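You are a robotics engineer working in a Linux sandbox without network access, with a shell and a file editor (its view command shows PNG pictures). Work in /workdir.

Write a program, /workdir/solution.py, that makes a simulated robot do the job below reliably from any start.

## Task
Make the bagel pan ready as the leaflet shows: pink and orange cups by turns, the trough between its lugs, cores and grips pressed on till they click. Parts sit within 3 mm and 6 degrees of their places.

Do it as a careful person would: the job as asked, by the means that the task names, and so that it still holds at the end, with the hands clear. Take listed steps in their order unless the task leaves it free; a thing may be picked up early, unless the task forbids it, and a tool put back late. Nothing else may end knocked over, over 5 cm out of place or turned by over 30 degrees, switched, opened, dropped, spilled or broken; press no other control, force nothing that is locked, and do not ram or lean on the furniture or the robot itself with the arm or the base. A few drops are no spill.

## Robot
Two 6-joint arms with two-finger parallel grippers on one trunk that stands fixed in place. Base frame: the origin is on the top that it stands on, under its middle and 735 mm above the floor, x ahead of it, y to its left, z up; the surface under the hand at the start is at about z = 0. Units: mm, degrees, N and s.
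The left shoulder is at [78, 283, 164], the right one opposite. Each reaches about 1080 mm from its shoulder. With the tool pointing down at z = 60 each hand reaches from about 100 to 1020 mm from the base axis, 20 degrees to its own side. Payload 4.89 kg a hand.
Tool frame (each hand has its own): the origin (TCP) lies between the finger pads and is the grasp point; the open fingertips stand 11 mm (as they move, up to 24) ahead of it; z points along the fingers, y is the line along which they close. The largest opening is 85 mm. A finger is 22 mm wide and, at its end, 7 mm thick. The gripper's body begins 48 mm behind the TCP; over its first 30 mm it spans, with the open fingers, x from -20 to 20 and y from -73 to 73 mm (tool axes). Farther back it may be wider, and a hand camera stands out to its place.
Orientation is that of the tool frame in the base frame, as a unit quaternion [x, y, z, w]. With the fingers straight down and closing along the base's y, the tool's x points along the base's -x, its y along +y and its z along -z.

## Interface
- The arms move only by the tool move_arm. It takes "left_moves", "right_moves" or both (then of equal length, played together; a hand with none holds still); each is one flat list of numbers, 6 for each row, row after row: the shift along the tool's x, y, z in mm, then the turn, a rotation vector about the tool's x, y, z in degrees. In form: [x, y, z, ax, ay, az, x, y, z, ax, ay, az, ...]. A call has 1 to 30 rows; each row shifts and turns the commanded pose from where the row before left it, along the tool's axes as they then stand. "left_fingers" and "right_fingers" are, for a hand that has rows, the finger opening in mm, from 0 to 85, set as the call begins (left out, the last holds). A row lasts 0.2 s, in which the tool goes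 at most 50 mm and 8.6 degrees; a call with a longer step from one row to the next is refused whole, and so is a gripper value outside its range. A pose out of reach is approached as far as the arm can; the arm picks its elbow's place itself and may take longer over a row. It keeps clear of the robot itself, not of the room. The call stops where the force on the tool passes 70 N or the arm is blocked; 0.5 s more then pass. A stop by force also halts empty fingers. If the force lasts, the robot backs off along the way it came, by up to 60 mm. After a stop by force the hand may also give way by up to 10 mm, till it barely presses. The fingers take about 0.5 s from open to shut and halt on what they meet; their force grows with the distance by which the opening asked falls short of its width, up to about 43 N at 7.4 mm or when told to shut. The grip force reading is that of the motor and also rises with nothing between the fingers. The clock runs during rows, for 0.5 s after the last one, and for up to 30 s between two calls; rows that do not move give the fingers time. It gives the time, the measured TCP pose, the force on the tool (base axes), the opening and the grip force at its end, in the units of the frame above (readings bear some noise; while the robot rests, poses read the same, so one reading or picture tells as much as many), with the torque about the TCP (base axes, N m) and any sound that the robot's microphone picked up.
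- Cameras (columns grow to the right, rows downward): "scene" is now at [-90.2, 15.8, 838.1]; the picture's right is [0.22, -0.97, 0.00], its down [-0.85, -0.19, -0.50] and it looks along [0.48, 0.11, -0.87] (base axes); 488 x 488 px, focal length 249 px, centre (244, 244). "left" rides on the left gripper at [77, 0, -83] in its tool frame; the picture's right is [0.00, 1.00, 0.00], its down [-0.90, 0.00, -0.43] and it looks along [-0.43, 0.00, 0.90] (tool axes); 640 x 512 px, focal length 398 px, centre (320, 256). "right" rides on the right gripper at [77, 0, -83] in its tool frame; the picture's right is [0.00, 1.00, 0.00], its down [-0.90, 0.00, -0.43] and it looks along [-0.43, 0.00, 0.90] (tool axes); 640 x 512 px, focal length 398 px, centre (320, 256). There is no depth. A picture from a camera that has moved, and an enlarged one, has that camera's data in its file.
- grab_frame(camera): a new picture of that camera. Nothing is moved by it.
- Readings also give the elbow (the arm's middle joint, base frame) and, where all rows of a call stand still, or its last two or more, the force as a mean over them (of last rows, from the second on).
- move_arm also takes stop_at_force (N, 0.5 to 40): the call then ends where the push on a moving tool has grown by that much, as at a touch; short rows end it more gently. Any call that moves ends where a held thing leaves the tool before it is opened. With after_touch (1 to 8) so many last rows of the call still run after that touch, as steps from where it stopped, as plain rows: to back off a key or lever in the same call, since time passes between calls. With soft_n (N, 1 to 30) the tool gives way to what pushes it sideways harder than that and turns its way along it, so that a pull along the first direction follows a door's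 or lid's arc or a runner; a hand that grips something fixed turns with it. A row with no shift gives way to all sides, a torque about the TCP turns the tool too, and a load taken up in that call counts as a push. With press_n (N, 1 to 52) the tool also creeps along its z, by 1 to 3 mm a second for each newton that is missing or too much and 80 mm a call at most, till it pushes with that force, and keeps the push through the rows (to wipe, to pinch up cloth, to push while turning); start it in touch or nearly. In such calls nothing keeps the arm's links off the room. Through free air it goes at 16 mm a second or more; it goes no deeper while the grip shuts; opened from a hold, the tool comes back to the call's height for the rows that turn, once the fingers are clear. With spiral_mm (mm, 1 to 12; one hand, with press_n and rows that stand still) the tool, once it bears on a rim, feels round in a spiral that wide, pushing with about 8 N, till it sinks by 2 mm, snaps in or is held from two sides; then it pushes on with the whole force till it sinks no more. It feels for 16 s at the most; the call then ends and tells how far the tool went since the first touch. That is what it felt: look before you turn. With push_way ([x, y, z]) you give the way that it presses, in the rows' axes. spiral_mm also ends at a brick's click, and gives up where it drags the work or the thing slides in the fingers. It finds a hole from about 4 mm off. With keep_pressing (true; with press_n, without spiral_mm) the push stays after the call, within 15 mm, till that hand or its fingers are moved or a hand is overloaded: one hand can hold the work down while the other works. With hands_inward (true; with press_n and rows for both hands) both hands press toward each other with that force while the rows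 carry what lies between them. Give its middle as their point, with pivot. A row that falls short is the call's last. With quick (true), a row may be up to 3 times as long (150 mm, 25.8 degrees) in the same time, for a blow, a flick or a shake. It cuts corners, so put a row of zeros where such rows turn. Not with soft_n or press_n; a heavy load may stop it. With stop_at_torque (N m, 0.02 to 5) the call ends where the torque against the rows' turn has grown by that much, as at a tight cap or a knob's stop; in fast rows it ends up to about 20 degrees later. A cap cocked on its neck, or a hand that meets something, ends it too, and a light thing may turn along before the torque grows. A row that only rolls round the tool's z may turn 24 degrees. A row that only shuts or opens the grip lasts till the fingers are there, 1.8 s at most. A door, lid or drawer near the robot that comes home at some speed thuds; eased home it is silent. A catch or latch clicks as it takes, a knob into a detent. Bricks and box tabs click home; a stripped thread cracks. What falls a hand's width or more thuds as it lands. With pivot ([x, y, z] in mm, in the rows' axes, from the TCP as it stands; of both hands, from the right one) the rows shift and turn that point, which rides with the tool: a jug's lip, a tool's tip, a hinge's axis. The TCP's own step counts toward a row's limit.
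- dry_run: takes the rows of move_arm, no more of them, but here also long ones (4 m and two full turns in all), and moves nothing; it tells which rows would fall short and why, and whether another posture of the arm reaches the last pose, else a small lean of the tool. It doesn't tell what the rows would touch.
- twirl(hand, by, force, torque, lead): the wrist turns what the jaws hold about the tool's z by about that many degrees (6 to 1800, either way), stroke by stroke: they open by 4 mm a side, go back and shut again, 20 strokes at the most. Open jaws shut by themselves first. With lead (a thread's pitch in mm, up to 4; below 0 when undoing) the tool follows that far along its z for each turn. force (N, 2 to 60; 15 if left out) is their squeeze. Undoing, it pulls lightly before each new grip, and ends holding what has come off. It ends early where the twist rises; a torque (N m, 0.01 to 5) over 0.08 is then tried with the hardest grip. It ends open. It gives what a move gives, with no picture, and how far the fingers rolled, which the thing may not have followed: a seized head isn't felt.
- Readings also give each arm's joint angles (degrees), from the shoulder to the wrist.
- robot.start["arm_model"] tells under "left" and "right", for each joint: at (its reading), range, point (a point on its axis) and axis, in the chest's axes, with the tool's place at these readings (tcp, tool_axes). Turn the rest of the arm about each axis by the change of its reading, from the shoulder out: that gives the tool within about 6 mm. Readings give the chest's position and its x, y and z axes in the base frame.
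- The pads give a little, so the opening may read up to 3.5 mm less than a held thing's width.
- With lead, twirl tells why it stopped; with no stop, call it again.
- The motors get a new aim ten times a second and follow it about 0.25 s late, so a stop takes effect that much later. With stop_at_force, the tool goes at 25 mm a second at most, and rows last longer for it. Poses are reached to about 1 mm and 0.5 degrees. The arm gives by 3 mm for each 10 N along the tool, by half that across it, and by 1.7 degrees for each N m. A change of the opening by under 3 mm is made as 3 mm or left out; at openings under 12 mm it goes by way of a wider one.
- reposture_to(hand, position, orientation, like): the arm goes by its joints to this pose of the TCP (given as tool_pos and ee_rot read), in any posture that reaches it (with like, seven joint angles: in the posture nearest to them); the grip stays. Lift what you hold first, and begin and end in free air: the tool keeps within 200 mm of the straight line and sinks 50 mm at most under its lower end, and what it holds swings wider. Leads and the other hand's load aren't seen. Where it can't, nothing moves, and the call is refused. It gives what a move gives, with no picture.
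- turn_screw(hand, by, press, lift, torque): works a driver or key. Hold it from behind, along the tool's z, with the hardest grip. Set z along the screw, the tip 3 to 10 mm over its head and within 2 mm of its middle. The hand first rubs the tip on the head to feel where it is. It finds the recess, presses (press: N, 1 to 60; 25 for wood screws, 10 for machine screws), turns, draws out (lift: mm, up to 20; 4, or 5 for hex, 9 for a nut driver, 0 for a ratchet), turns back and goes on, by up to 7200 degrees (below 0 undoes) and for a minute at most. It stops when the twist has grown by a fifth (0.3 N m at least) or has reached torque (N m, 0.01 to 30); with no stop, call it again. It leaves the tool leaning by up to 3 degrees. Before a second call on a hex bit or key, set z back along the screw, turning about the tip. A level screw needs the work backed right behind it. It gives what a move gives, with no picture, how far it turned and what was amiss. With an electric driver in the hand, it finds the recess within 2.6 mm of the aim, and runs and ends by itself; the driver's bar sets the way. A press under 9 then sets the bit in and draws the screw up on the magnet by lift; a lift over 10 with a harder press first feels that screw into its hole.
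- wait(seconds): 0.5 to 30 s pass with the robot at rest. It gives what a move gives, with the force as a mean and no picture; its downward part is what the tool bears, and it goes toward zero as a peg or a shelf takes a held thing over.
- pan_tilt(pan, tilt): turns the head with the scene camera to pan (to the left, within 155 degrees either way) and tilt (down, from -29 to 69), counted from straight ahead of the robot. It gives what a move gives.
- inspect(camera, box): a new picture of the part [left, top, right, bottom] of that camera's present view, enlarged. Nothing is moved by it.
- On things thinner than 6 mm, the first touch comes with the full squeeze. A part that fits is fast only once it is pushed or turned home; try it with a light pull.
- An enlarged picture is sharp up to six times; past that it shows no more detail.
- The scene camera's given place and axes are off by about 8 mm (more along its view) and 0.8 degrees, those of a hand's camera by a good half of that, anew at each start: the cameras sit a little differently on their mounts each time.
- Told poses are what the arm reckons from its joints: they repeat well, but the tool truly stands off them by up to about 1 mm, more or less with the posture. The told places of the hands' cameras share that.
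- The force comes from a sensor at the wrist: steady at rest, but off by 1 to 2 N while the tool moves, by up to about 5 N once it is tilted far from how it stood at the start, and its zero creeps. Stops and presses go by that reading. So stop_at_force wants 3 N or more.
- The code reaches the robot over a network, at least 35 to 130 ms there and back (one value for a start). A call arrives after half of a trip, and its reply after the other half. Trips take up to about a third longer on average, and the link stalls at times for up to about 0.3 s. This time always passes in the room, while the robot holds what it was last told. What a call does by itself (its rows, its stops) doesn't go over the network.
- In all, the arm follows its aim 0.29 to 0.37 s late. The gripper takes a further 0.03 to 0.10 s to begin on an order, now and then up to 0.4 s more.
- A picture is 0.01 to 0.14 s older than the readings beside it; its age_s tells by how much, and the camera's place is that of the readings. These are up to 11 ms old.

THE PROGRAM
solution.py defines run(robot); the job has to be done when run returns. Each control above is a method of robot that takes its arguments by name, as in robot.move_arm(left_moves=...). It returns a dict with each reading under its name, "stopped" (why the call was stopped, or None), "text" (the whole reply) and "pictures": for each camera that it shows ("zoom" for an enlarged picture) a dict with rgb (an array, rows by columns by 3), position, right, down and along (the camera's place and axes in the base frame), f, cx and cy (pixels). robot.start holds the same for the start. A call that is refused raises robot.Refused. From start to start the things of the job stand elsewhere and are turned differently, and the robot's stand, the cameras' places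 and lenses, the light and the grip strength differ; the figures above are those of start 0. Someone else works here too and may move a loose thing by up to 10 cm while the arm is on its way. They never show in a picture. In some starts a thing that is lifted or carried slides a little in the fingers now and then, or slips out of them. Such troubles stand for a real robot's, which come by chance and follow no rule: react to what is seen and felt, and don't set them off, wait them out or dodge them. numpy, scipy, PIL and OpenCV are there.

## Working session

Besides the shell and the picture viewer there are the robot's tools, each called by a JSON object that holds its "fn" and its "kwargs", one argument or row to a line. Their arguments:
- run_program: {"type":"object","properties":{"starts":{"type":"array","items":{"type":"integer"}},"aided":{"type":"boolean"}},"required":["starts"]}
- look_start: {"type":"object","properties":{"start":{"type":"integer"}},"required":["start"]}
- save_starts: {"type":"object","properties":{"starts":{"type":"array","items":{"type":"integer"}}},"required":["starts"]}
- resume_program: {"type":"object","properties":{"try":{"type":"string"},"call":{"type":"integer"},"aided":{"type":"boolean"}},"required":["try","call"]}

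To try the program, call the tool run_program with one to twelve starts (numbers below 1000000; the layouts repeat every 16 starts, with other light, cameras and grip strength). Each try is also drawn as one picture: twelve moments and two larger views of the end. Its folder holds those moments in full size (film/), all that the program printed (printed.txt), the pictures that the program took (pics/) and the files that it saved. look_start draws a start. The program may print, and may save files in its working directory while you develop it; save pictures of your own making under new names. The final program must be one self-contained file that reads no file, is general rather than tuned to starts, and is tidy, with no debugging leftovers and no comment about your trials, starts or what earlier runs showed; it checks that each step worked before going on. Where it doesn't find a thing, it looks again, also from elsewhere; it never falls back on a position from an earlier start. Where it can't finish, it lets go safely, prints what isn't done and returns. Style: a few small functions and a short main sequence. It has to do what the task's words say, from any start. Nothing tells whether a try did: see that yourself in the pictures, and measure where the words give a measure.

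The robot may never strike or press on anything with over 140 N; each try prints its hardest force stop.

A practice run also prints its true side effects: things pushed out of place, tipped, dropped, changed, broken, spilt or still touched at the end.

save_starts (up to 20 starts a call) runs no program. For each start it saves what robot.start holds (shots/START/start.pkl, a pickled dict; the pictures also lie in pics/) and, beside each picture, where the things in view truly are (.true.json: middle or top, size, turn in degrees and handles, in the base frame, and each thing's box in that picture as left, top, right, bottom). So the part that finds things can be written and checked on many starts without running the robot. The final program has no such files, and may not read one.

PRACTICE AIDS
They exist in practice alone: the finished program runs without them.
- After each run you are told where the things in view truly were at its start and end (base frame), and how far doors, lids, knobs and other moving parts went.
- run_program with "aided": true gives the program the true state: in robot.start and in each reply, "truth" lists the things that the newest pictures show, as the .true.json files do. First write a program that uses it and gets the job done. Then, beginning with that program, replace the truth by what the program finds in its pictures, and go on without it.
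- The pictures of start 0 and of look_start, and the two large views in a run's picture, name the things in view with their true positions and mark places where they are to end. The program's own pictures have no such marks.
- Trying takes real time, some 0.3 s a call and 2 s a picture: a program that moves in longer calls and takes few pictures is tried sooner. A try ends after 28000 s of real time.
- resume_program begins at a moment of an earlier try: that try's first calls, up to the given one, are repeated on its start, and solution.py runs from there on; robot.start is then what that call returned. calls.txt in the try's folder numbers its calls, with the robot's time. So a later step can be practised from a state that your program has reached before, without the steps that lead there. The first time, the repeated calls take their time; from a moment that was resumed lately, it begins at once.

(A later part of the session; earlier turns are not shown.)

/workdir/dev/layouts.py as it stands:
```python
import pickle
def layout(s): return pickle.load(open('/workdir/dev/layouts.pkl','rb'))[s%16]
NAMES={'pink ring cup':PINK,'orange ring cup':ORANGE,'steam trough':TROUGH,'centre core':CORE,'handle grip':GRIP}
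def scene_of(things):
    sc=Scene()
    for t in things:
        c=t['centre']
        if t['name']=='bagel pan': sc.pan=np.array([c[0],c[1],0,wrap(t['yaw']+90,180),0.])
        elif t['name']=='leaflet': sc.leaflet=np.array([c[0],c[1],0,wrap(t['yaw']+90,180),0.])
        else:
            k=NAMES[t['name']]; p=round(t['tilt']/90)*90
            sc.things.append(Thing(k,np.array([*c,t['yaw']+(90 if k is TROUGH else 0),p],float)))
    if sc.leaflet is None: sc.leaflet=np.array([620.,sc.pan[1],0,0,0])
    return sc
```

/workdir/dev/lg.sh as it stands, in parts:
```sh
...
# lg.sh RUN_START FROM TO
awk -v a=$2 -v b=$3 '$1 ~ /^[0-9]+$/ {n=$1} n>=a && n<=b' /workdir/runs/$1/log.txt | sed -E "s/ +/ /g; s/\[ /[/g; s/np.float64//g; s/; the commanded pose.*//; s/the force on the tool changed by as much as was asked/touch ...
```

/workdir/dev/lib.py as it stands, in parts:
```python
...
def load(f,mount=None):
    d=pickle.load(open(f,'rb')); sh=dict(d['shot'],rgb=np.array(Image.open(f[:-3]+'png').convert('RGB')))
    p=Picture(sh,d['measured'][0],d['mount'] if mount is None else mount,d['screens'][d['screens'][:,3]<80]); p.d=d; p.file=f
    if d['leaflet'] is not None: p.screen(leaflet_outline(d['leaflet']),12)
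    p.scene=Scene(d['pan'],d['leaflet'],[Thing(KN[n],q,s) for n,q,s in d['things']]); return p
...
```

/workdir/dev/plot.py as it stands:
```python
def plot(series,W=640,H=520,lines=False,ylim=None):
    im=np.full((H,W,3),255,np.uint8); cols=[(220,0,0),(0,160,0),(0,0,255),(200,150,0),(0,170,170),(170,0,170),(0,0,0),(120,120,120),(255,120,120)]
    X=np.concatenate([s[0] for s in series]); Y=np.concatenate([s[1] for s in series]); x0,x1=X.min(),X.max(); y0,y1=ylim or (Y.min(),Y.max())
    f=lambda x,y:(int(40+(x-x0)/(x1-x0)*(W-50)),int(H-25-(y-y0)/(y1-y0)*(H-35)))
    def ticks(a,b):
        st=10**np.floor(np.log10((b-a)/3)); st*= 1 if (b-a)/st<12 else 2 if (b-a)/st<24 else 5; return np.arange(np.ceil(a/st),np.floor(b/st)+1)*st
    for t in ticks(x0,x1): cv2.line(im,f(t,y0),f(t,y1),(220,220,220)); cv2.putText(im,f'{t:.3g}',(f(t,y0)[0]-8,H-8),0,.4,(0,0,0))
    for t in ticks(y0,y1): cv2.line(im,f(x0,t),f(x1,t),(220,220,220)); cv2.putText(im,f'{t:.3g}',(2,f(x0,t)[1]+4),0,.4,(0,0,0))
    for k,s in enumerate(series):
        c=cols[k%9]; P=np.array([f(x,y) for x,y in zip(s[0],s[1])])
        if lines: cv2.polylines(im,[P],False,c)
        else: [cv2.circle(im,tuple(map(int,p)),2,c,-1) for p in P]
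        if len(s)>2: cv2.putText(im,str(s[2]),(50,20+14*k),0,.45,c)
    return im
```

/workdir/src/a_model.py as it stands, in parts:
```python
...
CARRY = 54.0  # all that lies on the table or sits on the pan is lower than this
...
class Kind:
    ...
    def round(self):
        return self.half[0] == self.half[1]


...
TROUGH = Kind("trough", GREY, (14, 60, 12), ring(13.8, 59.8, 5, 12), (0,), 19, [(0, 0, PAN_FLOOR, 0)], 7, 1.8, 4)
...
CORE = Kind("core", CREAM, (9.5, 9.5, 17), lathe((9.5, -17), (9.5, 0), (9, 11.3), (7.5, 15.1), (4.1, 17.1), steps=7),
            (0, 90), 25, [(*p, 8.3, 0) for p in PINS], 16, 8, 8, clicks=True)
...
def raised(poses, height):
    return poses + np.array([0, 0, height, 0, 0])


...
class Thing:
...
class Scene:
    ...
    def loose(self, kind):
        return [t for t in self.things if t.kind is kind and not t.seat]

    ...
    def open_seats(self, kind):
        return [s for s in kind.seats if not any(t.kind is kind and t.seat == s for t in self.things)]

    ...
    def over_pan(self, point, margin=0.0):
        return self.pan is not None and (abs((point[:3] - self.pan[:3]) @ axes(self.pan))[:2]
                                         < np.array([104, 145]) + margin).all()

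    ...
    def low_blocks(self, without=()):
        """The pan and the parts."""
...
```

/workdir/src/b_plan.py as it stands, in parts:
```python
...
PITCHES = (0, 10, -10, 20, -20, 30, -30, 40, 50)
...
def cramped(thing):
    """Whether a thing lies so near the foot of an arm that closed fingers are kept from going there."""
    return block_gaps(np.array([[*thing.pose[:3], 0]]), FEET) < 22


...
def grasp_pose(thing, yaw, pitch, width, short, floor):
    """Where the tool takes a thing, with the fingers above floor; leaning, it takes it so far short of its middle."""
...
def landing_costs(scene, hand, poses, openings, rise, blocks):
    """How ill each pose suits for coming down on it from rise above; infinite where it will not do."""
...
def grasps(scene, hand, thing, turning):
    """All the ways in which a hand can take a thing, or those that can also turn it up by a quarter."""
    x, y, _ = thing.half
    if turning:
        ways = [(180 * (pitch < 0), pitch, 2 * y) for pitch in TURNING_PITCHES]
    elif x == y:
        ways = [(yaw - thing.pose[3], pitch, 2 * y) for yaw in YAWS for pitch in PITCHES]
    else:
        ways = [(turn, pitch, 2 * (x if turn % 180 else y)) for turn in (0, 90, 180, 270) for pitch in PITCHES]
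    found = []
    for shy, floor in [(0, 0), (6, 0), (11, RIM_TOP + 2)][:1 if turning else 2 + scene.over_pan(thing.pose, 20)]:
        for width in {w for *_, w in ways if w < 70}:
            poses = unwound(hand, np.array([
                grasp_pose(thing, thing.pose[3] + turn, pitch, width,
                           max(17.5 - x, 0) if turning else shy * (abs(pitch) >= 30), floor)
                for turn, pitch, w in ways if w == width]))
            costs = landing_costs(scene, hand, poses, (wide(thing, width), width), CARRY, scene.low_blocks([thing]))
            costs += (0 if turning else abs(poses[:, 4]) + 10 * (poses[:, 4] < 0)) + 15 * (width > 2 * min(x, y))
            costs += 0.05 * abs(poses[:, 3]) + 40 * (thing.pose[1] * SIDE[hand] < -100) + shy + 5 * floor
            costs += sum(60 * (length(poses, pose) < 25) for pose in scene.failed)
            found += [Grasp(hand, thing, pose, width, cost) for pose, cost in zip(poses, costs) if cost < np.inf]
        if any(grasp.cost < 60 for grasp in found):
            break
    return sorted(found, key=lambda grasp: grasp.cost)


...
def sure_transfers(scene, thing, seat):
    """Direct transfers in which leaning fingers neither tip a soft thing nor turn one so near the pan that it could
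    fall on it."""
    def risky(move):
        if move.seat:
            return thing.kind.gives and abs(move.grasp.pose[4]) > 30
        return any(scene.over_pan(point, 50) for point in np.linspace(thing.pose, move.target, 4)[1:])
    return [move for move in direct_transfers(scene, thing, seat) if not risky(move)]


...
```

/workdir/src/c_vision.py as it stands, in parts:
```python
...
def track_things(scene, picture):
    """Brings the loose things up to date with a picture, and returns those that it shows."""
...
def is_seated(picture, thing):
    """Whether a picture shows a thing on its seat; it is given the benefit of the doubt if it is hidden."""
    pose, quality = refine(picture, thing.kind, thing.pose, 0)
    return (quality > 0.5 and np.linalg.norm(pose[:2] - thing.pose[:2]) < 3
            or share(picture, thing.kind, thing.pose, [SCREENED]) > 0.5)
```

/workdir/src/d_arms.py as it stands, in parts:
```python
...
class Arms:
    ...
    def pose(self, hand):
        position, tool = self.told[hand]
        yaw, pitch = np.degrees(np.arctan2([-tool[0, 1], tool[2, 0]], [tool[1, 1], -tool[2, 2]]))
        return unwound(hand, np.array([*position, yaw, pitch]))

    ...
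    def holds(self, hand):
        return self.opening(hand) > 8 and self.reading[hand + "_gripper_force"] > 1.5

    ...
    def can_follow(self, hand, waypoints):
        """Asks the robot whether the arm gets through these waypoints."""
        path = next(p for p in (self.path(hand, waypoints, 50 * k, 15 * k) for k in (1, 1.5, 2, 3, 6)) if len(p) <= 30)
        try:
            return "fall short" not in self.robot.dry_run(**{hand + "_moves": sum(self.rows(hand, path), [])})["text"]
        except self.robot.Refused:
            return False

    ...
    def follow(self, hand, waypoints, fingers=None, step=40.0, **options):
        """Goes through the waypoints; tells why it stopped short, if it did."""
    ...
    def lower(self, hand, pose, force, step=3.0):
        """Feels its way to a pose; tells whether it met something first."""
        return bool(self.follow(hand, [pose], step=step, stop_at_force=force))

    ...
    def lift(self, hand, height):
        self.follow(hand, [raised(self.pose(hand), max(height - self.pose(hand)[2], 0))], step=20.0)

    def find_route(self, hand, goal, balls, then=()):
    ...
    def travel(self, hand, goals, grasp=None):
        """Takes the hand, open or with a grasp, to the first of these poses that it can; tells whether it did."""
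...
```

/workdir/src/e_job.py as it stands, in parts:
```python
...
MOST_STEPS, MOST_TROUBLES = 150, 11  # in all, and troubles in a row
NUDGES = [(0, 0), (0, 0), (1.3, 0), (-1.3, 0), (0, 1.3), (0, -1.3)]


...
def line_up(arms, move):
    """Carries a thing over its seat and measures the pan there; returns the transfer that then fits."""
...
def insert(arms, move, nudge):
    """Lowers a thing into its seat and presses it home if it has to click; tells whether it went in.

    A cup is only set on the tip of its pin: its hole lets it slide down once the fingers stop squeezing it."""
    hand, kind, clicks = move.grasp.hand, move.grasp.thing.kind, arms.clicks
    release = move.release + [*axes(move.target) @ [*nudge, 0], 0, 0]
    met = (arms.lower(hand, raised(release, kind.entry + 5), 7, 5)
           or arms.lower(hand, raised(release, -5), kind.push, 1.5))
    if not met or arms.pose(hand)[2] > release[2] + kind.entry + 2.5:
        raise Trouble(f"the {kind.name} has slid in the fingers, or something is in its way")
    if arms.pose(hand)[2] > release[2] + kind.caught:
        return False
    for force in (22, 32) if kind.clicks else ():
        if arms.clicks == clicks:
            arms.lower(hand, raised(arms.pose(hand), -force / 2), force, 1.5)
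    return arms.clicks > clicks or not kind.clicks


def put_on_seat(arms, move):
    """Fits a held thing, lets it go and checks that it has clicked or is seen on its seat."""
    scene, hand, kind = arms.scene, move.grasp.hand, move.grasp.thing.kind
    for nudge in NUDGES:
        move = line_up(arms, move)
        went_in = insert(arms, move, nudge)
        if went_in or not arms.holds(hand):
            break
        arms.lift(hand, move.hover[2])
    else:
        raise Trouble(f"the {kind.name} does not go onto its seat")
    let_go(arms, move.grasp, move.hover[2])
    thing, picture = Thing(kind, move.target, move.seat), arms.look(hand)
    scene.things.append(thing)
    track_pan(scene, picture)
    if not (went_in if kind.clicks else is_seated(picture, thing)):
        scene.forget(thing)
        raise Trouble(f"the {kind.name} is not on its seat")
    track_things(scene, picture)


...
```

```bash
cd /workdir && cat > dev/t16.py <<'EOF'
exec(open('dev/lib.py').read())
for f in sys.argv[1:]:
    p=load(f); track_things(p.scene,p); sc=p.scene
    for t in sc.loose(CORE):
        print(f,t.pose,cramped(t))
        for turning in (True,False):
            print(turning,[(round(g.pose[3]),g.pose[4],round(g.cost)) for g in grasps(sc,'right',t,turning)])
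        seat=sc.open_seats(CORE)[0]
        for plan in (sure_transfers, shifts, direct_transfers):
            print(plan.__name__,[(round(m.grasp.pose[3]),m.grasp.pose[4]) for _,m in zip(range(12),plan(sc,t,seat))])
EOF
python3 dev/t16.py runs/031_start91/p380.pkl runs/031_start91/p406.pkl | sed 's/np.float64//g' | cut -c1-300
```

```text
runs/031_start91/p380.pkl [ 159.87 -392.58    9.5     2.56   90.  ] True
True [(3, (60.0), 40), (3, (55.0), 45)]
False [(3, (50.0), 79)]
sure_transfers [(3, (60.0)), (3, (55.0)), (3, (60.0)), (3, (60.0)), (3, (60.0)), (3, (60.0)), (3, (60.0)), (3, (55.0)), (3, (55.0)), (3, (55.0)), (3, (55.0)), (3, (55.0))]
shifts [(3, (50.0)), (3, (50.0)), (3, (50.0)), (3, (50.0)), (3, (50.0)), (3, (50.0)), (3, (50.0)), (3, (50.0)), (3, (50.0)), (3, (50.0)), (3, (50.0)), (3, (50.0))]
direct_transfers [(3, (60.0)), (3, (55.0)), (3, (60.0)), (3, (60.0)), (3, (60.0)), (3, (60.0)), (3, (60.0)), (3, (55.0)), (3, (55.0)), (3, (55.0)), (3, (55.0)), (3, (55.0))]
runs/031_start91/p406.pkl [ 159.82 -393.03    9.5     2.55   90.  ] True
True [(3, (60.0), 40), (3, (55.0), 45)]
False [(3, (50.0), 78)]
sure_transfers [(3, (60.0)), (3, (55.0)), (3, (60.0)), (3, (60.0)), (3, (60.0)), (3, (60.0)), (3, (60.0)), (3, (55.0)), (3, (55.0)), (3, (55.0)), (3, (55.0)), (3, (55.0))]
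shifts [(3, (50.0)), (3, (50.0)), (3, (50.0)), (3, (50.0)), (3, (50.0)), (3, (50.0)), (3, (50.0)), (3, (50.0)), (3, (50.0)), (3, (50.0)), (3, (50.0)), (3, (50.0))]
direct_transfers [(3, (60.0)), (3, (55.0)), (3, (60.0)), (3, (60.0)), (3, (60.0)), (3, (60.0)), (3, (60.0)), (3, (55.0)), (3, (55.0)), (3, (55.0)), (3, (55.0)), (3, (55.0))]
```

```bash
cd /workdir && for d in runs/026_start59 runs/028_start75 runs/031_start91; do echo $d; grep -E "^MOVE core right \[ ?1[56][0-9]\.[0-9]* +-39|TROUBLE no core" $d/log.txt | cut -c1-150; done; cat dev/resume.py; cat build.sh final.sh; grep -n "^380\|^379\|^ *380" runs/031_start91/calls.txt | cut -c1-200; python3 dev/resume.py runs/031_start91 380
```

```text
runs/026_start59
MOVE core right [ 160.01 -393.09    9.5     2.78   90.  ] [ 177.59 -392.24   26.94    2.78   50.  ] -> [ 345.  -375.     9.5  -45.    90. ] [ 357.44 -
runs/028_start75
TROUBLE no core is where a hand can take it
MOVE core right [ 159.52 -394.03    9.5     2.67   90.  ] [ 177.1  -393.21   26.94    2.67   50.  ] -> [ 345.  -375.     9.5  -45.    90. ] [ 357.44 -
runs/031_start91
TROUBLE no core is where a hand can take it
MOVE core right [ 159.82 -393.03    9.5     2.55   90.  ] [ 177.4  -392.25   26.94    2.55   50.  ] -> [ 345.  -375.     9.5  -45.    90. ] [ 357.44 -
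"""resume.py RUNDIR PIC [extra.py]: builds a solution.py that goes on from that picture's state; prints the call number"""
import pickle,sys,glob
d,n=sys.argv[1],int(sys.argv[2]); k=pickle.load(open(f'runs/{d}/p{n:03d}.pkl','rb')); mounts={}
for f in sorted(glob.glob(f'runs/{d}/p[0-9]*.pkl'),key=lambda f:int(f.split('/p')[-1][:-4])):
    q=pickle.load(open(f,'rb')); mounts[q['hand']]=q['mount'].tolist()
st=dict(pan=k['pan'].tolist(),leaflet=k['leaflet'].tolist(),things=[(a,b.tolist(),c) for a,b,c in k['things']],mounts=mounts)
src=''.join(open(f).read() for f in sorted(glob.glob('src/*.py')))
extra=''.join(open(f).read() for f in sys.argv[3:])
open('solution.py','w').write(src+f'\nSTATE={st!r}\n'+open('dev/x_resume.py').read()+extra+open('dev/proxy.py').read())
#!/bin/sh
cd /workdir
cat src/a_model.py src/b_plan.py src/c_vision.py src/d_arms.py src/e_job.py dev/proxy.py > solution.py && python -m py_compile solution.py && wc -l solution.py
#!/bin/sh
cd /workdir
cat src/a_model.py src/b_plan.py src/c_vision.py src/d_arms.py src/e_job.py > solution.py
379:379 523.7 s move_arm
380:380 523.7 s grab_frameTraceback (most recent call last):
  File "/workdir/dev/resume.py", line 3, in <module>
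    d,n=sys.argv[1],int(sys.argv[2]); k=pickle.load(open(f'runs/{d}/p{n:03d}.pkl','rb')); mounts={}
                                                    ~~~~^^^^^^^^^^^^^^^^^^^^^^^^^^^^^^^
FileNotFoundError: [Errno 2] No such file or directory: 'runs/runs/031_start91/p380.pkl'
```

```bash
cd /workdir && cat dev/x_resume.py && cat > dev/x_probe.py <<'EOF'

def fit_all(arms):
    scene = arms.scene
    arms.travel('right', [np.array([215., -393, 130, 3, 45])])
    thing = Thing(CORE, np.array([160, -393, 9.5, 2.5, 90.]))
    for pitch in (40, 45, 50, 55):
        for shy in (3, 6, 9, 12):
            out = ''
            for dyaw in (-12, -6, 0, 6, 12):
                for dy in (-2, -1, 0, 1, 2):
                    t = replace(thing, pose=thing.pose + [0, dy, 0, 0, 0])
                    pose = grasp_pose(t, 2.5 + dyaw, pitch, 19, shy, 0)
                    ok = arms.can_follow('right', [raised(pose, CARRY), pose])
                    mine = np.isfinite(landing_costs(scene, 'right', pose[None], (85, 19), CARRY, scene.low_blocks(scene.loose(CORE)))[0])
                    out += '.mRB'[mine + 2 * ok]
                out += ' '
            print(pitch, shy, out, flush=True)
EOF
python3 dev/resume.py 031_start91 380 dev/x_probe.py
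```

```text
def run(robot):
    robot.start['pictures'] = {h: robot.grab_frame(camera=h)['pictures'][h] for h in SIDE}
    r = robot.wait(seconds=0.5); r['pictures'] = robot.start['pictures']; robot.start = r
    KN = {k.name: k for k in KINDS}
    scene = Scene(np.array(STATE['pan']), np.array(STATE['leaflet']), [Thing(KN[n], np.array(p), s) for n, p, s in STATE['things']])
    arms = Arms(robot, scene)
    arms.mounts = {h: np.array(m) for h, m in STATE['mounts'].items()}
    try:
        fit_all(arms)
    except Trouble as trouble:
        print("Not done:", trouble)
```

{"fn": "resume_program", "kwargs": {
  "try": "031_start91",
  "call": 380,
  "aided": true
}}

```text
start 91: the program ran to its end; ended at 549 s after 405 calls; force stops 0; side effects: none; picture: runs/032_start91/film.png
truly, at the start (base frame, mm): bagel pan middle [200.0, -46.0, 20.0], turned -90.0 degrees; pink ring cup middle [172.0, 178.0, 12.0], turned -114.0 degrees; orange ring cup middle [259.0, 179.0, 12.0], turned -90.0 degrees; pink ring cup middle [289.0, 284.0, 12.0], turned -97.0 degrees; orange ring cup middle [190.0, 305.0, 12.0], turned -65.0 degrees; pink ring cup middle [365.0, 113.0, 12.0], turned -68.0 degrees; orange ring cup middle [380.0, 325.0, 12.0], turned -70.0 degrees; steam trough middle [298.0, -355.0, 12.0], turned -96.0 degrees; centre core middle [69.0, -202.0, 10.0], turned -94.0 degrees; centre core middle [53.0, -273.0, 17.0], turned -112.0 degrees; centre core middle [126.0, -277.0, 17.0], turned -84.0 degrees; centre core middle [144.0, -314.0, 17.0], turned -94.0 degrees; centre core middle [182.0, -312.0, 17.0], turned -96.0 degrees; handle grip middle [415.0, -285.0, 9.0], turned 16.0 degrees; handle grip middle [357.0, -225.0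, 13.0], turned -89.0 degrees; leaflet middle [542.0, -5.0, 133.0], turned -89.0 degrees
truly, at the end (base frame, mm): bagel pan middle [200.0, -45.0, 20.0], turned -90.0 degrees; pink ring cup middle [139.0, 42.0, 16.0], turned -115.0 degrees; orange ring cup middle [259.0, 43.0, 16.0], turned -61.0 degrees; pink ring cup middle [140.0, -134.0, 16.0], turned -85.0 degrees; orange ring cup middle [140.0, -46.0, 16.0], turned -62.0 degrees; pink ring cup middle [260.0, -45.0, 16.0], turned -70.0 degrees; orange ring cup middle [261.0, -133.0, 16.0], turned -45.0 degrees; steam trough middle [201.0, -45.0, 16.0], turned -90.0 degrees; centre core middle [140.0, -46.0, 26.0], turned 122.0 degrees; centre core middle [260.0, -45.0, 26.0], turned 173.0 degrees; centre core middle [160.0, -393.0, 10.0], turned 3.0 degrees; centre core middle [260.0, -133.0, 26.0], turned -129.0 degrees; centre core middle [259.0, 43.0, 26.0], turned -147.0 degrees; centre core middle [140.0, -134.0, 26.0], turned -152.0 degrees; handle grip middle [415.0, -285.0, 9.0], turned 16.0 degrees; handle grip middle [357.0, -225.0, 13.0], turned -89.0 degrees
40 3 ..... ..... ..... RRRRR BBBBB 
40 6 ..... ..... ..... BBBBB BBBBB 
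40 9 ..... ..... BBBBB BBBBB BBBBB 
40 12 ..... RRRRR BBBBB BBBBB BBBBB 
45 3 ..... ..... mmmmm BBBBB BBBBB 
45 6 ..... mm... BBBBB BBBBB BBBBB 
45 9 ..... mmmmm BBBBB BBBBB BBBBB 
45 12 mmmmm BBBBB BBBBB BBBBB BBBBB 
50 3 ..... ..... mmmmm BBBBB BBBBB 
50 6 ..... mmmmm BBBBB BBBBB BBBBB 
50 9 ..... Bmmmm BBBBB BBBBB BBBBB 
50 12 mmmmm BBBBB BBBBB BBBBB BBBBB 
55 3 ..... ..... mmmmm BBBBB BBBBB 
55 6 ..... mmmmm BBBBB BBBBB BBBBB 
55 9 mmm.. BBBBB BBBBB BBBBB BBBBB 
55 12 mmmmm BBBBB BBBBB BBBBB BBBBB
```

```bash
cd /workdir && rm -rf src_bak_031 && cp -r src src_bak_031 && python3 - <<'EOF'
import re
def sub(f,a,b):
    s=open(f).read(); assert s.count(a)==1,(f,a,s.count(a)); open(f,'w').write(s.replace(a,b))
sub('src/b_plan.py',"""        ways = [(turn, pitch, 2 * (x if turn % 180 else y)) for turn in (0, 90, 180, 270) for pitch in PITCHES]
""","""        skews = (0, 8, -8) if thing.kind.round and cramped(thing) else (0,)  # the fingers roll it straight
        ways = [(turn + skew, pitch, 2 * (x if turn % 180 else y))
                for turn in (0, 90, 180, 270) for skew in skews for pitch in PITCHES]
""")
sub('src/b_plan.py','''    """Direct transfers in which leaning fingers neither tip a soft thing nor turn one so near the pan that it could
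    fall on it."""
    def risky(move):
        if move.seat:
            return thing.kind.gives and abs(move.grasp.pose[4]) > 30
''','''    """Direct transfers in which leaning fingers neither tip a soft thing nor turn one so near the pan that it could
    fall on it. The trough, whose seating is told by its height, has to come from the bare table."""
    def risky(move):
        if move.seat:
            return scene.over_pan(thing.pose, 55) if thing.kind is TROUGH else (
                thing.kind.gives and abs(move.grasp.pose[4]) > 30)
''')
sub('src/e_job.py',"""NUDGES = [(0, 0), (0, 0), (1.3, 0), (-1.3, 0), (0, 1.3), (0, -1.3)]
""","""# Where a thing is tried on its seat, across and along the pan; the pan is measured anew before each round.
NUDGES = ([(0, 0), (0, 1.3), (0, -1.3)], [(0, 0), (1.2, 0), (-1.2, 0), (0, 2.6), (0, -2.6)],
          [(1, 1.3), (-1, 1.3), (-1, -1.3), (1, -1.3)])
""")
sub('src/e_job.py',"""    met = (arms.lower(hand, raised(release, kind.entry + 5), 7, 5)
           or arms.lower(hand, raised(release, -5), kind.push, 1.5))
    if not met or arms.pose(hand)[2] > release[2] + kind.entry + 2.5:
""","""    arms.lift(hand, release[2] + kind.entry + 5)
    met = arms.holds(hand) and (arms.lower(hand, raised(release, kind.entry + 5), 7, 5)
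                                or arms.lower(hand, raised(release, -5), kind.push, 1.5))
    if not (met and arms.holds(hand)) or arms.pose(hand)[2] > release[2] + kind.entry + 2.5:
""")
sub('src/e_job.py',"""    for nudge in NUDGES:
        move = line_up(arms, move)
        went_in = insert(arms, move, nudge)
        if went_in or not arms.holds(hand):
            break
""","""    for nudges in NUDGES:
        move = line_up(arms, move)
        if any(insert(arms, move, nudge) for nudge in nudges):
            break
""")
sub('src/e_job.py',"""    if not (went_in if kind.clicks else is_seated(picture, thing)):""","""    if not (kind.clicks or is_seated(picture, thing)):""")
sub('src/d_arms.py',"""        self.follow(hand, [raised(self.pose(hand), max(height - self.pose(hand)[2], 0))], step=20.0)
""","""        if height > self.pose(hand)[2]:
            self.follow(hand, [raised(self.pose(hand), height - self.pose(hand)[2])], step=20.0)
""")
EOF
python3 dev/t16.py runs/031_start91/p380.pkl | sed 's/np.float64//g' | cut -c1-300; ./build.sh
```

```text
runs/031_start91/p380.pkl [ 159.87 -392.58    9.5     2.56   90.  ] True
True [(3, (60.0), 40), (3, (55.0), 45)]
False [(11, (50.0), 70), (11, (50.0), 72), (3, (50.0), 79), (11, (40.0), 80)]
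sure_transfers [(3, (60.0)), (3, (55.0)), (3, (60.0)), (3, (60.0)), (3, (60.0)), (3, (60.0)), (3, (60.0)), (3, (55.0)), (3, (55.0)), (3, (55.0)), (3, (55.0)), (3, (55.0))]
shifts [(11, (40.0)), (11, (50.0)), (11, (50.0)), (11, (50.0)), (11, (50.0)), (11, (50.0)), (11, (50.0)), (11, (50.0)), (11, (50.0)), (11, (50.0)), (11, (50.0)), (11, (50.0))]
direct_transfers [(3, (60.0)), (3, (55.0)), (3, (60.0)), (3, (60.0)), (3, (60.0)), (3, (60.0)), (3, (60.0)), (3, (55.0)), (3, (55.0)), (3, (55.0)), (3, (55.0)), (3, (55.0))]
1502 solution.py
```

{"fn": "run_program", "kwargs": {
  "starts": [96,98,99,100,101,102,103,104,105,107,108,111],
  "aided": true
}}

```text
start 96: the program ran to its end; ended at 534 s after 379 calls; force stops 0; side effects: none; picture: runs/033_start96/film.png
truly, at the start (base frame, mm): bagel pan middle [328.0, 120.0, 20.0], turned -89.0 degrees; orange ring cup middle [293.0, 346.0, 12.0], turned 108.0 degrees; pink ring cup middle [383.0, 471.0, 12.0], turned -90.0 degrees; pink ring cup middle [424.0, 325.0, 12.0], turned -93.0 degrees; orange ring cup middle [558.0, 445.0, 12.0], turned -92.0 degrees; steam trough middle [406.0, -175.0, 12.0], turned -80.0 degrees; centre core middle [212.0, -107.0, 10.0], turned 176.0 degrees; centre core middle [183.0, -250.0, 17.0], turned -112.0 degrees; centre core middle [469.0, 0.0, 17.0], turned -114.0 degrees; centre core middle [286.0, -179.0, 17.0], turned -68.0 degrees; handle grip middle [565.0, -138.0, 13.0], turned -69.0 degrees; handle grip middle [575.0, -197.0, 13.0], turned -99.0 degrees; leaflet middle [622.0, 121.0, 133.0], turned -95.0 degrees
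truly, at the end (base frame, mm): bagel pan middle [328.0, 120.0, 20.0], turned -89.0 degrees; pink ring cup middle [267.0, 207.0, 16.0], turned -104.0 degrees; orange ring cup middle [268.0, 120.0, 16.0], turned 134.0 degrees; pink ring cup middle [269.0, 31.0, 16.0], turned -90.0 degrees; orange ring cup middle [387.0, 208.0, 16.0], turned 107.0 degrees; pink ring cup middle [388.0, 121.0, 16.0], turned -94.0 degrees; orange ring cup middle [389.0, 33.0, 16.0], turned -75.0 degrees; steam trough middle [329.0, 120.0, 16.0], turned -90.0 degrees; centre core middle [389.0, 33.0, 26.0], turned -115.0 degrees; handle grip middle [329.0, -26.0, 35.0], turned -90.0 degrees; handle grip middle [327.0, 267.0, 35.0], turned -90.0 degrees; leaflet middle [622.0, 121.0, 133.0], turned -95.0 degrees

start 98: the program ran to its end; ended at 2284 s after 1629 calls; force stops 0; side effects: none; picture: runs/033_start98/film.png
truly, at the start (base frame, mm): bagel pan middle [235.0, 30.0, 20.0], turned 12.0 degrees; pink ring cup middle [180.0, 229.0, 12.0], turned -83.0 degrees; orange ring cup middle [328.0, 239.0, 12.0], turned -94.0 degrees; pink ring cup middle [358.0, 345.0, 12.0], turned -87.0 degrees; orange ring cup middle [241.0, 367.0, 12.0], turned -101.0 degrees; pink ring cup middle [437.0, 224.0, 12.0], turned -85.0 degrees; orange ring cup middle [525.0, 277.0, 12.0], turned -104.0 degrees; steam trough middle [379.0, -269.0, 12.0], turned -90.0 degrees; handle grip middle [440.0, -208.0, 9.0], turned 161.0 degrees; handle grip middle [536.0, -299.0, 13.0], turned -91.0 degrees; leaflet middle [588.0, 0.0, 133.0], turned -90.0 degrees
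truly, at the end (base frame, mm): bagel pan middle [236.0, 29.0, 20.0], turned 12.0 degrees; pink ring cup middle [137.0, 70.0, 16.0], turned -138.0 degrees; orange ring cup middle [223.0, 88.0, 16.0], turned 158.0 degrees; pink ring cup middle [248.0, -29.0, 16.0], turned -84.0 degrees; orange ring cup middle [162.0, -47.0, 16.0], turned -99.0 degrees; pink ring cup middle [309.0, 107.0, 16.0], turned -6.0 degrees; orange ring cup middle [334.0, -11.0, 16.0], turned -42.0 degrees; steam trough middle [235.0, 29.0, 16.0], turned -168.0 degrees; centre core middle [248.0, -29.0, 26.0], turned -83.0 degrees; centre core middle [223.0, 88.0, 26.0], turned -110.0 degrees; centre core middle [137.0, 70.0, 26.0], turned 113.0 degrees; centre core middle [309.0, 106.0, 26.0], turned -93.0 degrees; centre core middle [334.0, -11.0, 26.0], turned -111.0 degrees; centre core middle [162.0, -47.0, 26.0], turned -124.0 degrees; handle grip middle [379.0, 59.0, 35.0], turned -168.0 degrees; handle grip middle [536.0, -299.0, 13.0], turned -91.0 degrees
Stopped: no grip is where a hand can take it. Not fitted: 1 x grip.

start 99: the program ran to its end; ended at 703 s after 500 calls; force stops 0; side effects: none; picture: runs/033_start99/film.png
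truly, at the start (base frame, mm): bagel pan middle [238.0, 3.0, 20.0], turned -88.0 degrees; pink ring cup middle [57.0, 247.0, 12.0], turned -102.0 degrees; orange ring cup middle [175.0, 230.0, 12.0], turned 22.0 degrees; pink ring cup middle [250.0, 325.0, 12.0], turned -99.0 degrees; orange ring cup middle [153.0, 329.0, 12.0], turned -85.0 degrees; pink ring cup middle [318.0, 221.0, 12.0], turned -100.0 degrees; orange ring cup middle [376.0, 344.0, 12.0], turned -101.0 degrees; steam trough middle [264.0, -281.0, 12.0], turned -97.0 degrees; centre core middle [-4.0, -84.0, 10.0], turned 80.0 degrees; centre core middle [41.0, -167.0, 10.0], turned 170.0 degrees; handle grip middle [268.0, -181.0, 13.0], turned -106.0 degrees; handle grip middle [442.0, -213.0, 13.0], turned -58.0 degrees; leaflet middle [469.0, 42.0, 133.0], turned -90.0 degrees
truly, at the end (base frame, mm): bagel pan middle [239.0, 3.0, 20.0], turned -88.0 degrees; pink ring cup middle [175.0, 89.0, 16.0], turned -43.0 degrees; orange ring cup middle [296.0, 93.0, 16.0], turned 16.0 degrees; pink ring cup middle [182.0, -87.0, 16.0], turned -86.0 degrees; orange ring cup middle [179.0, 1.0, 16.0], turned -112.0 degrees; pink ring cup middle [299.0, 5.0, 16.0], turned -108.0 degrees; orange ring cup middle [302.0, -82.0, 16.0], turned -54.0 degrees; steam trough middle [239.0, 3.0, 16.0], turned -88.0 degrees; centre core middle [-4.0, -84.0, 10.0], turned 80.0 degrees; centre core middle [321.0, -275.0, 9.0], turned 45.0 degrees; centre core middle [302.0, -83.0, 26.0], turned -103.0 degrees; handle grip middle [268.0, -181.0, 13.0], turned -106.0 degrees; handle grip middle [442.0, -213.0, 13.0], turned -58.0 degrees; leaflet middle [469.0, 42.0, 133.0], turned -90.0 degrees
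Stopped: the core is not where it was. Not fitted: 2 x core, 2 x grip.

start 100: the program ran to its end; ended at 599 s after 429 calls; force stops 0; side effects: none; picture: runs/033_start100/film.png
truly, at the start (base frame, mm): bagel pan middle [322.0, 64.0, 20.0], turned -80.0 degrees; pink ring cup middle [249.0, 292.0, 12.0], turned -89.0 degrees; orange ring cup middle [341.0, 288.0, 12.0], turned -83.0 degrees; pink ring cup middle [398.0, 390.0, 12.0], turned -90.0 degrees; orange ring cup middle [240.0, 388.0, 12.0], turned -102.0 degrees; pink ring cup middle [458.0, 286.0, 12.0], turned -99.0 degrees; orange ring cup middle [567.0, 386.0, 12.0], turned -94.0 degrees; steam trough middle [416.0, -225.0, 12.0], turned -96.0 degrees; centre core middle [361.0, -128.0, 10.0], turned 8.0 degrees; centre core middle [285.0, -153.0, 17.0], turned -59.0 degrees; centre core middle [211.0, -211.0, 17.0], turned -104.0 degrees; centre core middle [341.0, -166.0, 17.0], turned -93.0 degrees; centre core middle [284.0, -212.0, 17.0], turned -116.0 degrees; centre core middle [476.0, -178.0, 17.0], turned -91.0 degrees; handle grip middle [589.0, -175.0, 13.0], turned -115.0 degrees; handle grip middle [488.0, -280.0, 13.0], turned -63.0 degrees
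truly, at the end (base frame, mm): bagel pan middle [322.0, 62.0, 20.0], turned -79.0 degrees; pink ring cup middle [246.0, 137.0, 16.0], turned -88.0 degrees; orange ring cup middle [364.0, 160.0, 16.0], turned -84.0 degrees; pink ring cup middle [280.0, -35.0, 16.0], turned -106.0 degrees; orange ring cup middle [263.0, 51.0, 16.0], turned -118.0 degrees; pink ring cup middle [381.0, 73.0, 16.0], turned -98.0 degrees; orange ring cup middle [397.0, -13.0, 16.0], turned -65.0 degrees; steam trough middle [322.0, 62.0, 16.0], turned -79.0 degrees; centre core middle [247.0, 137.0, 26.0], turned 119.0 degrees; centre core middle [365.0, 160.0, 26.0], turned -62.0 degrees; centre core middle [263.0, 51.0, 26.0], turned -101.0 degrees; centre core middle [381.0, 73.0, 26.0], turned -94.0 degrees; centre core middle [279.0, -36.0, 26.0], turned -114.0 degrees; centre core middle [397.0, -13.0, 26.0], turned -92.0 degrees; handle grip middle [349.0, -82.0, 35.0], turned -79.0 degrees; handle grip middle [295.0, 206.0, 35.0], turned -79.0 degrees

start 101: the program ran to its end; ended at 569 s after 387 calls; force stops 0; side effects: none; picture: runs/033_start101/film.png
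truly, at the start (base frame, mm): bagel pan middle [277.0, -45.0, 20.0], turned -86.0 degrees; pink ring cup middle [198.0, 170.0, 12.0], turned -63.0 degrees; orange ring cup middle [334.0, 187.0, 12.0], turned -101.0 degrees; pink ring cup middle [354.0, 304.0, 12.0], turned -72.0 degrees; orange ring cup middle [257.0, 305.0, 12.0], turned -115.0 degrees; pink ring cup middle [425.0, 184.0, 12.0], turned 73.0 degrees; orange ring cup middle [453.0, 291.0, 12.0], turned -71.0 degrees; steam trough middle [366.0, -366.0, 12.0], turned -72.0 degrees; centre core middle [264.0, -279.0, 17.0], turned -77.0 degrees; centre core middle [189.0, -302.0, 17.0], turned -92.0 degrees; centre core middle [352.0, -253.0, 10.0], turned 76.0 degrees; centre core middle [283.0, -335.0, 17.0], turned -107.0 degrees; centre core middle [225.0, -429.0, 17.0], turned -78.0 degrees; handle grip middle [479.0, -296.0, 13.0], turned -96.0 degrees; handle grip middle [479.0, -363.0, 13.0], turned -116.0 degrees; leaflet middle [592.0, -27.0, 133.0], turned -90.0 degrees
truly, at the end (base frame, mm): bagel pan middle [277.0, -45.0, 20.0], turned -86.0 degrees; pink ring cup middle [211.0, 39.0, 16.0], turned -73.0 degrees; orange ring cup middle [331.0, 48.0, 16.0], turned -74.0 degrees; pink ring cup middle [224.0, -137.0, 16.0], turned -73.0 degrees; orange ring cup middle [218.0, -49.0, 16.0], turned -84.0 degrees; pink ring cup middle [338.0, -40.0, 16.0], turned 70.0 degrees; orange ring cup middle [344.0, -128.0, 16.0], turned -86.0 degrees; steam trough middle [277.0, -44.0, 16.0], turned -86.0 degrees; centre core middle [344.0, -128.0, 26.0], turned -81.0 degrees; centre core middle [331.0, 48.0, 26.0], turned -100.0 degrees; centre core middle [218.0, -49.0, 26.0], turned -86.0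 degrees; centre core middle [211.0, 39.0, 26.0], turned -89.0 degrees; centre core middle [337.0, -40.0, 26.0], turned -114.0 degrees; centre core middle [224.0, -137.0, 26.0], turned -80.0 degrees; handle grip middle [288.0, -191.0, 35.0], turned -86.0 degrees; handle grip middle [266.0, 101.0, 35.0], turned -86.0 degrees

start 102: the program ran to its end; ended at 530 s after 391 calls; force stops 0; side effects: none; picture: runs/033_start102/film.png
truly, at the start (base frame, mm): bagel pan middle [364.0, 105.0, 20.0], turned -80.0 degrees; pink ring cup middle [152.0, 308.0, 12.0], turned -65.0 degrees; orange ring cup middle [313.0, 338.0, 12.0], turned -90.0 degrees; pink ring cup middle [394.0, 427.0, 12.0], turned -89.0 degrees; orange ring cup middle [196.0, 405.0, 12.0], turned 156.0 degrees; pink ring cup middle [480.0, 322.0, 12.0], turned -97.0 degrees; orange ring cup middle [498.0, 418.0, 12.0], turned -116.0 degrees; steam trough middle [420.0, -151.0, 12.0], turned -72.0 degrees; centre core middle [170.0, 1.0, 10.0], turned -70.0 degrees; centre core middle [223.0, -174.0, 10.0], turned 97.0 degrees; centre core middle [303.0, -198.0, 17.0], turned -76.0 degrees; centre core middle [353.0, -178.0, 17.0], turned -119.0 degrees; centre core middle [427.0, -255.0, 17.0], turned -129.0 degrees; handle grip middle [502.0, -169.0, 13.0], turned -94.0 degrees; handle grip middle [527.0, -253.0, 13.0], turned -88.0 degrees; leaflet middle [635.0, 144.0, 133.0], turned -90.0 degrees
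truly, at the end (base frame, mm): bagel pan middle [363.0, 104.0, 20.0], turned -80.0 degrees; pink ring cup middle [289.0, 181.0, 16.0], turned -50.0 degrees; orange ring cup middle [408.0, 201.0, 16.0], turned -104.0 degrees; pink ring cup middle [319.0, 8.0, 16.0], turned -107.0 degrees; orange ring cup middle [304.0, 94.0, 16.0], turned 157.0 degrees; pink ring cup middle [422.0, 114.0, 16.0], turned -99.0 degrees; orange ring cup middle [437.0, 28.0, 16.0], turned -132.0 degrees; steam trough middle [363.0, 104.0, 16.0], turned -80.0 degrees; centre core middle [304.0, 94.0, 26.0], turned 31.0 degrees; centre core middle [290.0, 181.0, 26.0], turned -36.0 degrees; handle grip middle [388.0, -40.0, 35.0], turned -80.0 degrees; handle grip middle [339.0, 249.0, 35.0], turned -81.0 degrees; leaflet middle [635.0, 144.0, 133.0], turned -90.0 degrees

start 103: the program ran to its end; ended at 572 s after 417 calls; force stops 0; side effects: none; picture: runs/033_start103/film.png
truly, at the start (base frame, mm): bagel pan middle [394.0, 45.0, 20.0], turned -87.0 degrees; pink ring cup middle [277.0, 254.0, 12.0], turned -95.0 degrees; orange ring cup middle [364.0, 274.0, 12.0], turned -90.0 degrees; pink ring cup middle [395.0, 422.0, 12.0], turned -81.0 degrees; orange ring cup middle [176.0, 314.0, 12.0], turned -70.0 degrees; pink ring cup middle [460.0, 268.0, 12.0], turned -84.0 degrees; orange ring cup middle [485.0, 405.0, 12.0], turned -99.0 degrees; steam trough middle [415.0, -208.0, 12.0], turned -83.0 degrees; centre core middle [373.0, -356.0, 10.0], turned 82.0 degrees; centre core middle [292.0, -297.0, 10.0], turned -13.0 degrees; handle grip middle [572.0, -194.0, 9.0], turned -13.0 degrees; handle grip middle [457.0, -318.0, 13.0], turned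 -84.0 degrees; leaflet middle [619.0, 92.0, 133.0], turned -90.0 degrees
truly, at the end (base frame, mm): bagel pan middle [394.0, 45.0, 20.0], turned -87.0 degrees; pink ring cup middle [330.0, 130.0, 16.0], turned -110.0 degrees; orange ring cup middle [450.0, 136.0, 16.0], turned -61.0 degrees; pink ring cup middle [337.0, -46.0, 16.0], turned -69.0 degrees; orange ring cup middle [334.0, 42.0, 16.0], turned -55.0 degrees; pink ring cup middle [454.0, 48.0, 16.0], turned -88.0 degrees; orange ring cup middle [458.0, -40.0, 16.0], turned -68.0 degrees; steam trough middle [394.0, 45.0, 16.0], turned -87.0 degrees; centre core middle [458.0, -40.0, 26.0], turned -53.0 degrees; centre core middle [454.0, 48.0, 26.0], turned -79.0 degrees; handle grip middle [387.0, 191.0, 35.0], turned -87.0 degrees; handle grip middle [400.0, -102.0, 35.0], turned -87.0 degrees; leaflet middle [619.0, 92.0, 133.0], turned -90.0 degrees

start 104: the program ran to its end; ended at 836 s after 585 calls; force stops 0; side effects: none; picture: runs/033_start104/film.png
truly, at the start (base frame, mm): bagel pan middle [341.0, 11.0, 20.0], turned 90.0 degrees; pink ring cup middle [213.0, 252.0, 12.0], turned -69.0 degrees; orange ring cup middle [373.0, 233.0, 12.0], turned -106.0 degrees; pink ring cup middle [401.0, 325.0, 12.0], turned -92.0 degrees; orange ring cup middle [230.0, 351.0, 12.0], turned -95.0 degrees; pink ring cup middle [497.0, 188.0, 12.0], turned -91.0 degrees; orange ring cup middle [600.0, 314.0, 12.0], turned -56.0 degrees; steam trough middle [429.0, -300.0, 12.0], turned -82.0 degrees; centre core middle [188.0, -147.0, 17.0], turned -85.0 degrees; centre core middle [182.0, -250.0, 17.0], turned -76.0 degrees; centre core middle [282.0, -219.0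, 10.0], turned 42.0 degrees; centre core middle [232.0, -342.0, 17.0], turned -86.0 degrees; handle grip middle [463.0, -181.0, 13.0], turned -103.0 degrees; handle grip middle [523.0, -263.0, 9.0], turned 170.0 degrees; leaflet middle [644.0, 7.0, 133.0], turned -89.0 degrees
truly, at the end (base frame, mm): bagel pan middle [341.0, 11.0, 20.0], turned 90.0 degrees; pink ring cup middle [281.0, -76.0, 16.0], turned -55.0 degrees; orange ring cup middle [400.0, -77.0, 16.0], turned -79.0 degrees; pink ring cup middle [400.0, 11.0, 16.0], turned -90.0 degrees; orange ring cup middle [281.0, 12.0, 16.0], turned -67.0 degrees; pink ring cup middle [281.0, 99.0, 16.0], turned -77.0 degrees; orange ring cup middle [401.0, 99.0, 16.0], turned -43.0 degrees; steam trough middle [341.0, 11.0, 16.0], turned -90.0 degrees; centre core middle [401.0, 11.0, 26.0], turned -81.0 degrees; centre core middle [400.0, -77.0, 26.0], turned -83.0 degrees; centre core middle [280.0, -76.0, 26.0], turned 152.0 degrees; handle grip middle [342.0, 158.0, 35.0], turned -90.0 degrees; handle grip middle [340.0, -135.0, 35.0], turned 90.0 degrees

start 105: the program ran to its end; ended at 623 s after 426 calls; force stops 0; side effects: none; picture: runs/033_start105/film.png
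truly, at the start (base frame, mm): bagel pan middle [274.0, 105.0, 20.0], turned -81.0 degrees; orange ring cup middle [315.0, 325.0, 12.0], turned -97.0 degrees; pink ring cup middle [344.0, 444.0, 12.0], turned -75.0 degrees; pink ring cup middle [407.0, 328.0, 12.0], turned -29.0 degrees; orange ring cup middle [448.0, 456.0, 12.0], turned -84.0 degrees; steam trough middle [384.0, -210.0, 12.0], turned -96.0 degrees; centre core middle [242.0, -223.0, 10.0], turned 103.0 degrees; centre core middle [189.0, -182.0, 17.0], turned -108.0 degrees; centre core middle [297.0, -291.0, 10.0], turned 128.0 degrees; handle grip middle [447.0, -76.0, 9.0], turned -16.0 degrees; handle grip middle [556.0, -133.0, 13.0], turned -106.0 degrees; leaflet middle [595.0, 177.0, 133.0], turned -89.0 degrees
truly, at the end (base frame, mm): bagel pan middle [274.0, 105.0, 20.0], turned -81.0 degrees; pink ring cup middle [201.0, 183.0, 16.0], turned -82.0 degrees; orange ring cup middle [320.0, 201.0, 16.0], turned -116.0 degrees; pink ring cup middle [229.0, 9.0, 16.0], turned -47.0 degrees; orange ring cup middle [215.0, 96.0, 16.0], turned 165.0 degrees; pink ring cup middle [333.0, 114.0, 16.0], turned -27.0 degrees; orange ring cup middle [347.0, 27.0, 16.0], turned -96.0 degrees; steam trough middle [274.0, 105.0, 16.0], turned -81.0 degrees; centre core middle [347.0, 27.0, 26.0], turned -74.0 degrees; handle grip middle [251.0, 250.0, 35.0], turned 99.0 degrees; handle grip middle [297.0, -40.0, 35.0], turned -81.0 degrees; leaflet middle [595.0, 177.0, 133.0], turned -89.0 degrees

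start 107: the program ran to its end; ended at 712 s after 499 calls; force stops 0; side effects: none; picture: runs/033_start107/film.png
truly, at the start (base frame, mm): bagel pan middle [200.0, -46.0, 20.0], turned -90.0 degrees; pink ring cup middle [172.0, 178.0, 12.0], turned -114.0 degrees; orange ring cup middle [259.0, 179.0, 12.0], turned -90.0 degrees; pink ring cup middle [289.0, 284.0, 12.0], turned -97.0 degrees; orange ring cup middle [190.0, 305.0, 12.0], turned -65.0 degrees; pink ring cup middle [365.0, 112.0, 12.0], turned -68.0 degrees; orange ring cup middle [381.0, 325.0, 12.0], turned -70.0 degrees; steam trough middle [298.0, -355.0, 12.0], turned -96.0 degrees; centre core middle [68.0, -202.0, 10.0], turned -94.0 degrees; centre core middle [53.0, -273.0, 17.0], turned -113.0 degrees; centre core middle [126.0, -277.0, 17.0], turned -84.0 degrees; centre core middle [144.0, -314.0, 17.0], turned -94.0 degrees; centre core middle [182.0, -312.0, 17.0], turned -96.0 degrees; handle grip middle [415.0, -285.0, 9.0], turned 16.0 degrees; handle grip middle [357.0, -225.0, 13.0], turned -89.0 degrees; leaflet middle [542.0, -5.0, 133.0], turned -89.0 degrees
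truly, at the end (base frame, mm): bagel pan middle [200.0, -45.0, 20.0], turned -90.0 degrees; pink ring cup middle [140.0, 42.0, 16.0], turned -117.0 degrees; orange ring cup middle [259.0, 43.0, 16.0], turned -61.0 degrees; pink ring cup middle [141.0, -134.0, 16.0], turned -85.0 degrees; orange ring cup middle [140.0, -46.0, 16.0], turned -62.0 degrees; pink ring cup middle [261.0, -45.0, 16.0], turned -68.0 degrees; orange ring cup middle [261.0, -133.0, 16.0], turned -46.0 degrees; steam trough middle [200.0, -45.0, 16.0], turned -90.0 degrees; centre core middle [140.0, -134.0, 26.0], turned 87.0 degrees; centre core middle [260.0, -45.0, 26.0], turned 154.0 degrees; centre core middle [140.0, 42.0, 26.0], turned -61.0 degrees; centre core middle [260.0, -133.0, 26.0], turned -115.0 degrees; centre core middle [260.0, 43.0, 26.0], turned -134.0 degrees; centre core middle [140.0, -46.0, 26.0], turned -92.0 degrees; handle grip middle [199.0, 101.0, 35.0], turned 90.0 degrees; handle grip middle [201.0, -192.0, 35.0], turned -90.0 degrees

start 108: the program ran to its end; ended at 821 s after 561 calls; force stops 0; side effects: none; picture: runs/033_start108/film.png
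truly, at the start (base frame, mm): bagel pan middle [215.0, 83.0, 20.0], turned -88.0 degrees; orange ring cup middle [218.0, 286.0, 12.0], turned -99.0 degrees; pink ring cup middle [302.0, 395.0, 12.0], turned -98.0 degrees; pink ring cup middle [348.0, 293.0, 12.0], turned -89.0 degrees; orange ring cup middle [396.0, 433.0, 12.0], turned 160.0 degrees; steam trough middle [315.0, -203.0, 12.0], turned -96.0 degrees; centre core middle [131.0, -167.0, 10.0], turned -53.0 degrees; centre core middle [139.0, -252.0, 10.0], turned -116.0 degrees; centre core middle [213.0, -232.0, 17.0], turned -115.0 degrees; centre core middle [195.0, -176.0, 17.0], turned -80.0 degrees; centre core middle [244.0, -329.0, 17.0], turned -115.0 degrees; handle grip middle [481.0, -168.0, 13.0], turned -114.0 degrees; handle grip middle [397.0, -216.0, 13.0], turned -98.0 degrees; leaflet middle [516.0, 116.0, 133.0], turned -89.0 degrees
truly, at the end (base frame, mm): bagel pan middle [216.0, 83.0, 20.0], turned -88.0 degrees; pink ring cup middle [152.0, 168.0, 16.0], turned -93.0 degrees; orange ring cup middle [273.0, 173.0, 16.0], turned -63.0 degrees; pink ring cup middle [159.0, -7.0, 16.0], turned -77.0 degrees; orange ring cup middle [156.0, 80.0, 16.0], turned -117.0 degrees; pink ring cup middle [276.0, 85.0, 16.0], turned -89.0 degrees; orange ring cup middle [279.0, -3.0, 16.0], turned 138.0 degrees; steam trough middle [216.0, 84.0, 16.0], turned -87.0 degrees; centre core middle [156.0, 81.0, 26.0], turned 166.0 degrees; centre core middle [152.0, 168.0, 26.0], turned -48.0 degrees; centre core middle [272.0, 173.0, 26.0], turned -132.0 degrees; centre core middle [279.0, -3.0, 26.0], turned -93.0 degrees; centre core middle [276.0, 85.0, 26.0], turned -77.0 degrees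; centre core middle [159.0, -7.0, 26.0], turned -110.0 degrees; handle grip middle [221.0, -64.0, 35.0], turned -88.0 degrees; handle grip middle [210.0, 229.0, 35.0], turned 92.0 degrees

start 111: the program ran to its end; ended at 599 s after 417 calls; force stops 0; side effects: none; picture: runs/033_start111/film.png
truly, at the start (base frame, mm): bagel pan middle [380.0, -27.0, 20.0], turned -92.0 degrees; pink ring cup middle [183.0, 88.0, 12.0], turned -88.0 degrees; orange ring cup middle [352.0, 177.0, 12.0], turned -90.0 degrees; pink ring cup middle [407.0, 309.0, 12.0], turned -95.0 degrees; orange ring cup middle [263.0, 317.0, 12.0], turned -120.0 degrees; pink ring cup middle [448.0, 181.0, 12.0], turned -88.0 degrees; orange ring cup middle [509.0, 278.0, 12.0], turned -95.0 degrees; steam trough middle [403.0, -355.0, 12.0], turned -93.0 degrees; centre core middle [256.0, -352.0, 10.0], turned -11.0 degrees; centre core middle [448.0, -232.0, 17.0], turned -79.0 degrees; handle grip middle [483.0, -280.0, 13.0], turned -98.0 degrees; handle grip middle [579.0, -324.0, 9.0], turned -89.0 degrees; leaflet middle [621.0, -11.0, 133.0], turned -94.0 degrees
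truly, at the end (base frame, mm): bagel pan middle [380.0, -27.0, 20.0], turned -92.0 degrees; pink ring cup middle [317.0, -112.0, 16.0], turned -66.0 degrees; orange ring cup middle [436.0, -117.0, 16.0], turned -103.0 degrees; pink ring cup middle [324.0, 64.0, 16.0], turned -97.0 degrees; orange ring cup middle [320.0, -24.0, 16.0], turned -150.0 degrees; pink ring cup middle [440.0, -29.0, 16.0], turned -90.0 degrees; orange ring cup middle [444.0, 59.0, 16.0], turned -107.0 degrees; steam trough middle [381.0, -27.0, 16.0], turned -92.0 degrees; centre core middle [320.0, -24.0, 26.0], turned 123.0 degrees; centre core middle [437.0, -117.0, 26.0], turned -89.0 degrees; centre core middle [317.0, -112.0, 26.0], turned 108.0 degrees; centre core middle [440.0, -29.0, 26.0], turned -96.0 degrees; centre core middle [443.0, 59.0, 26.0], turned -74.0 degrees; handle grip middle [386.0, 120.0, 35.0], turned -92.0 degrees; handle grip middle [374.0, -173.0, 35.0], turned 88.0 degrees
```

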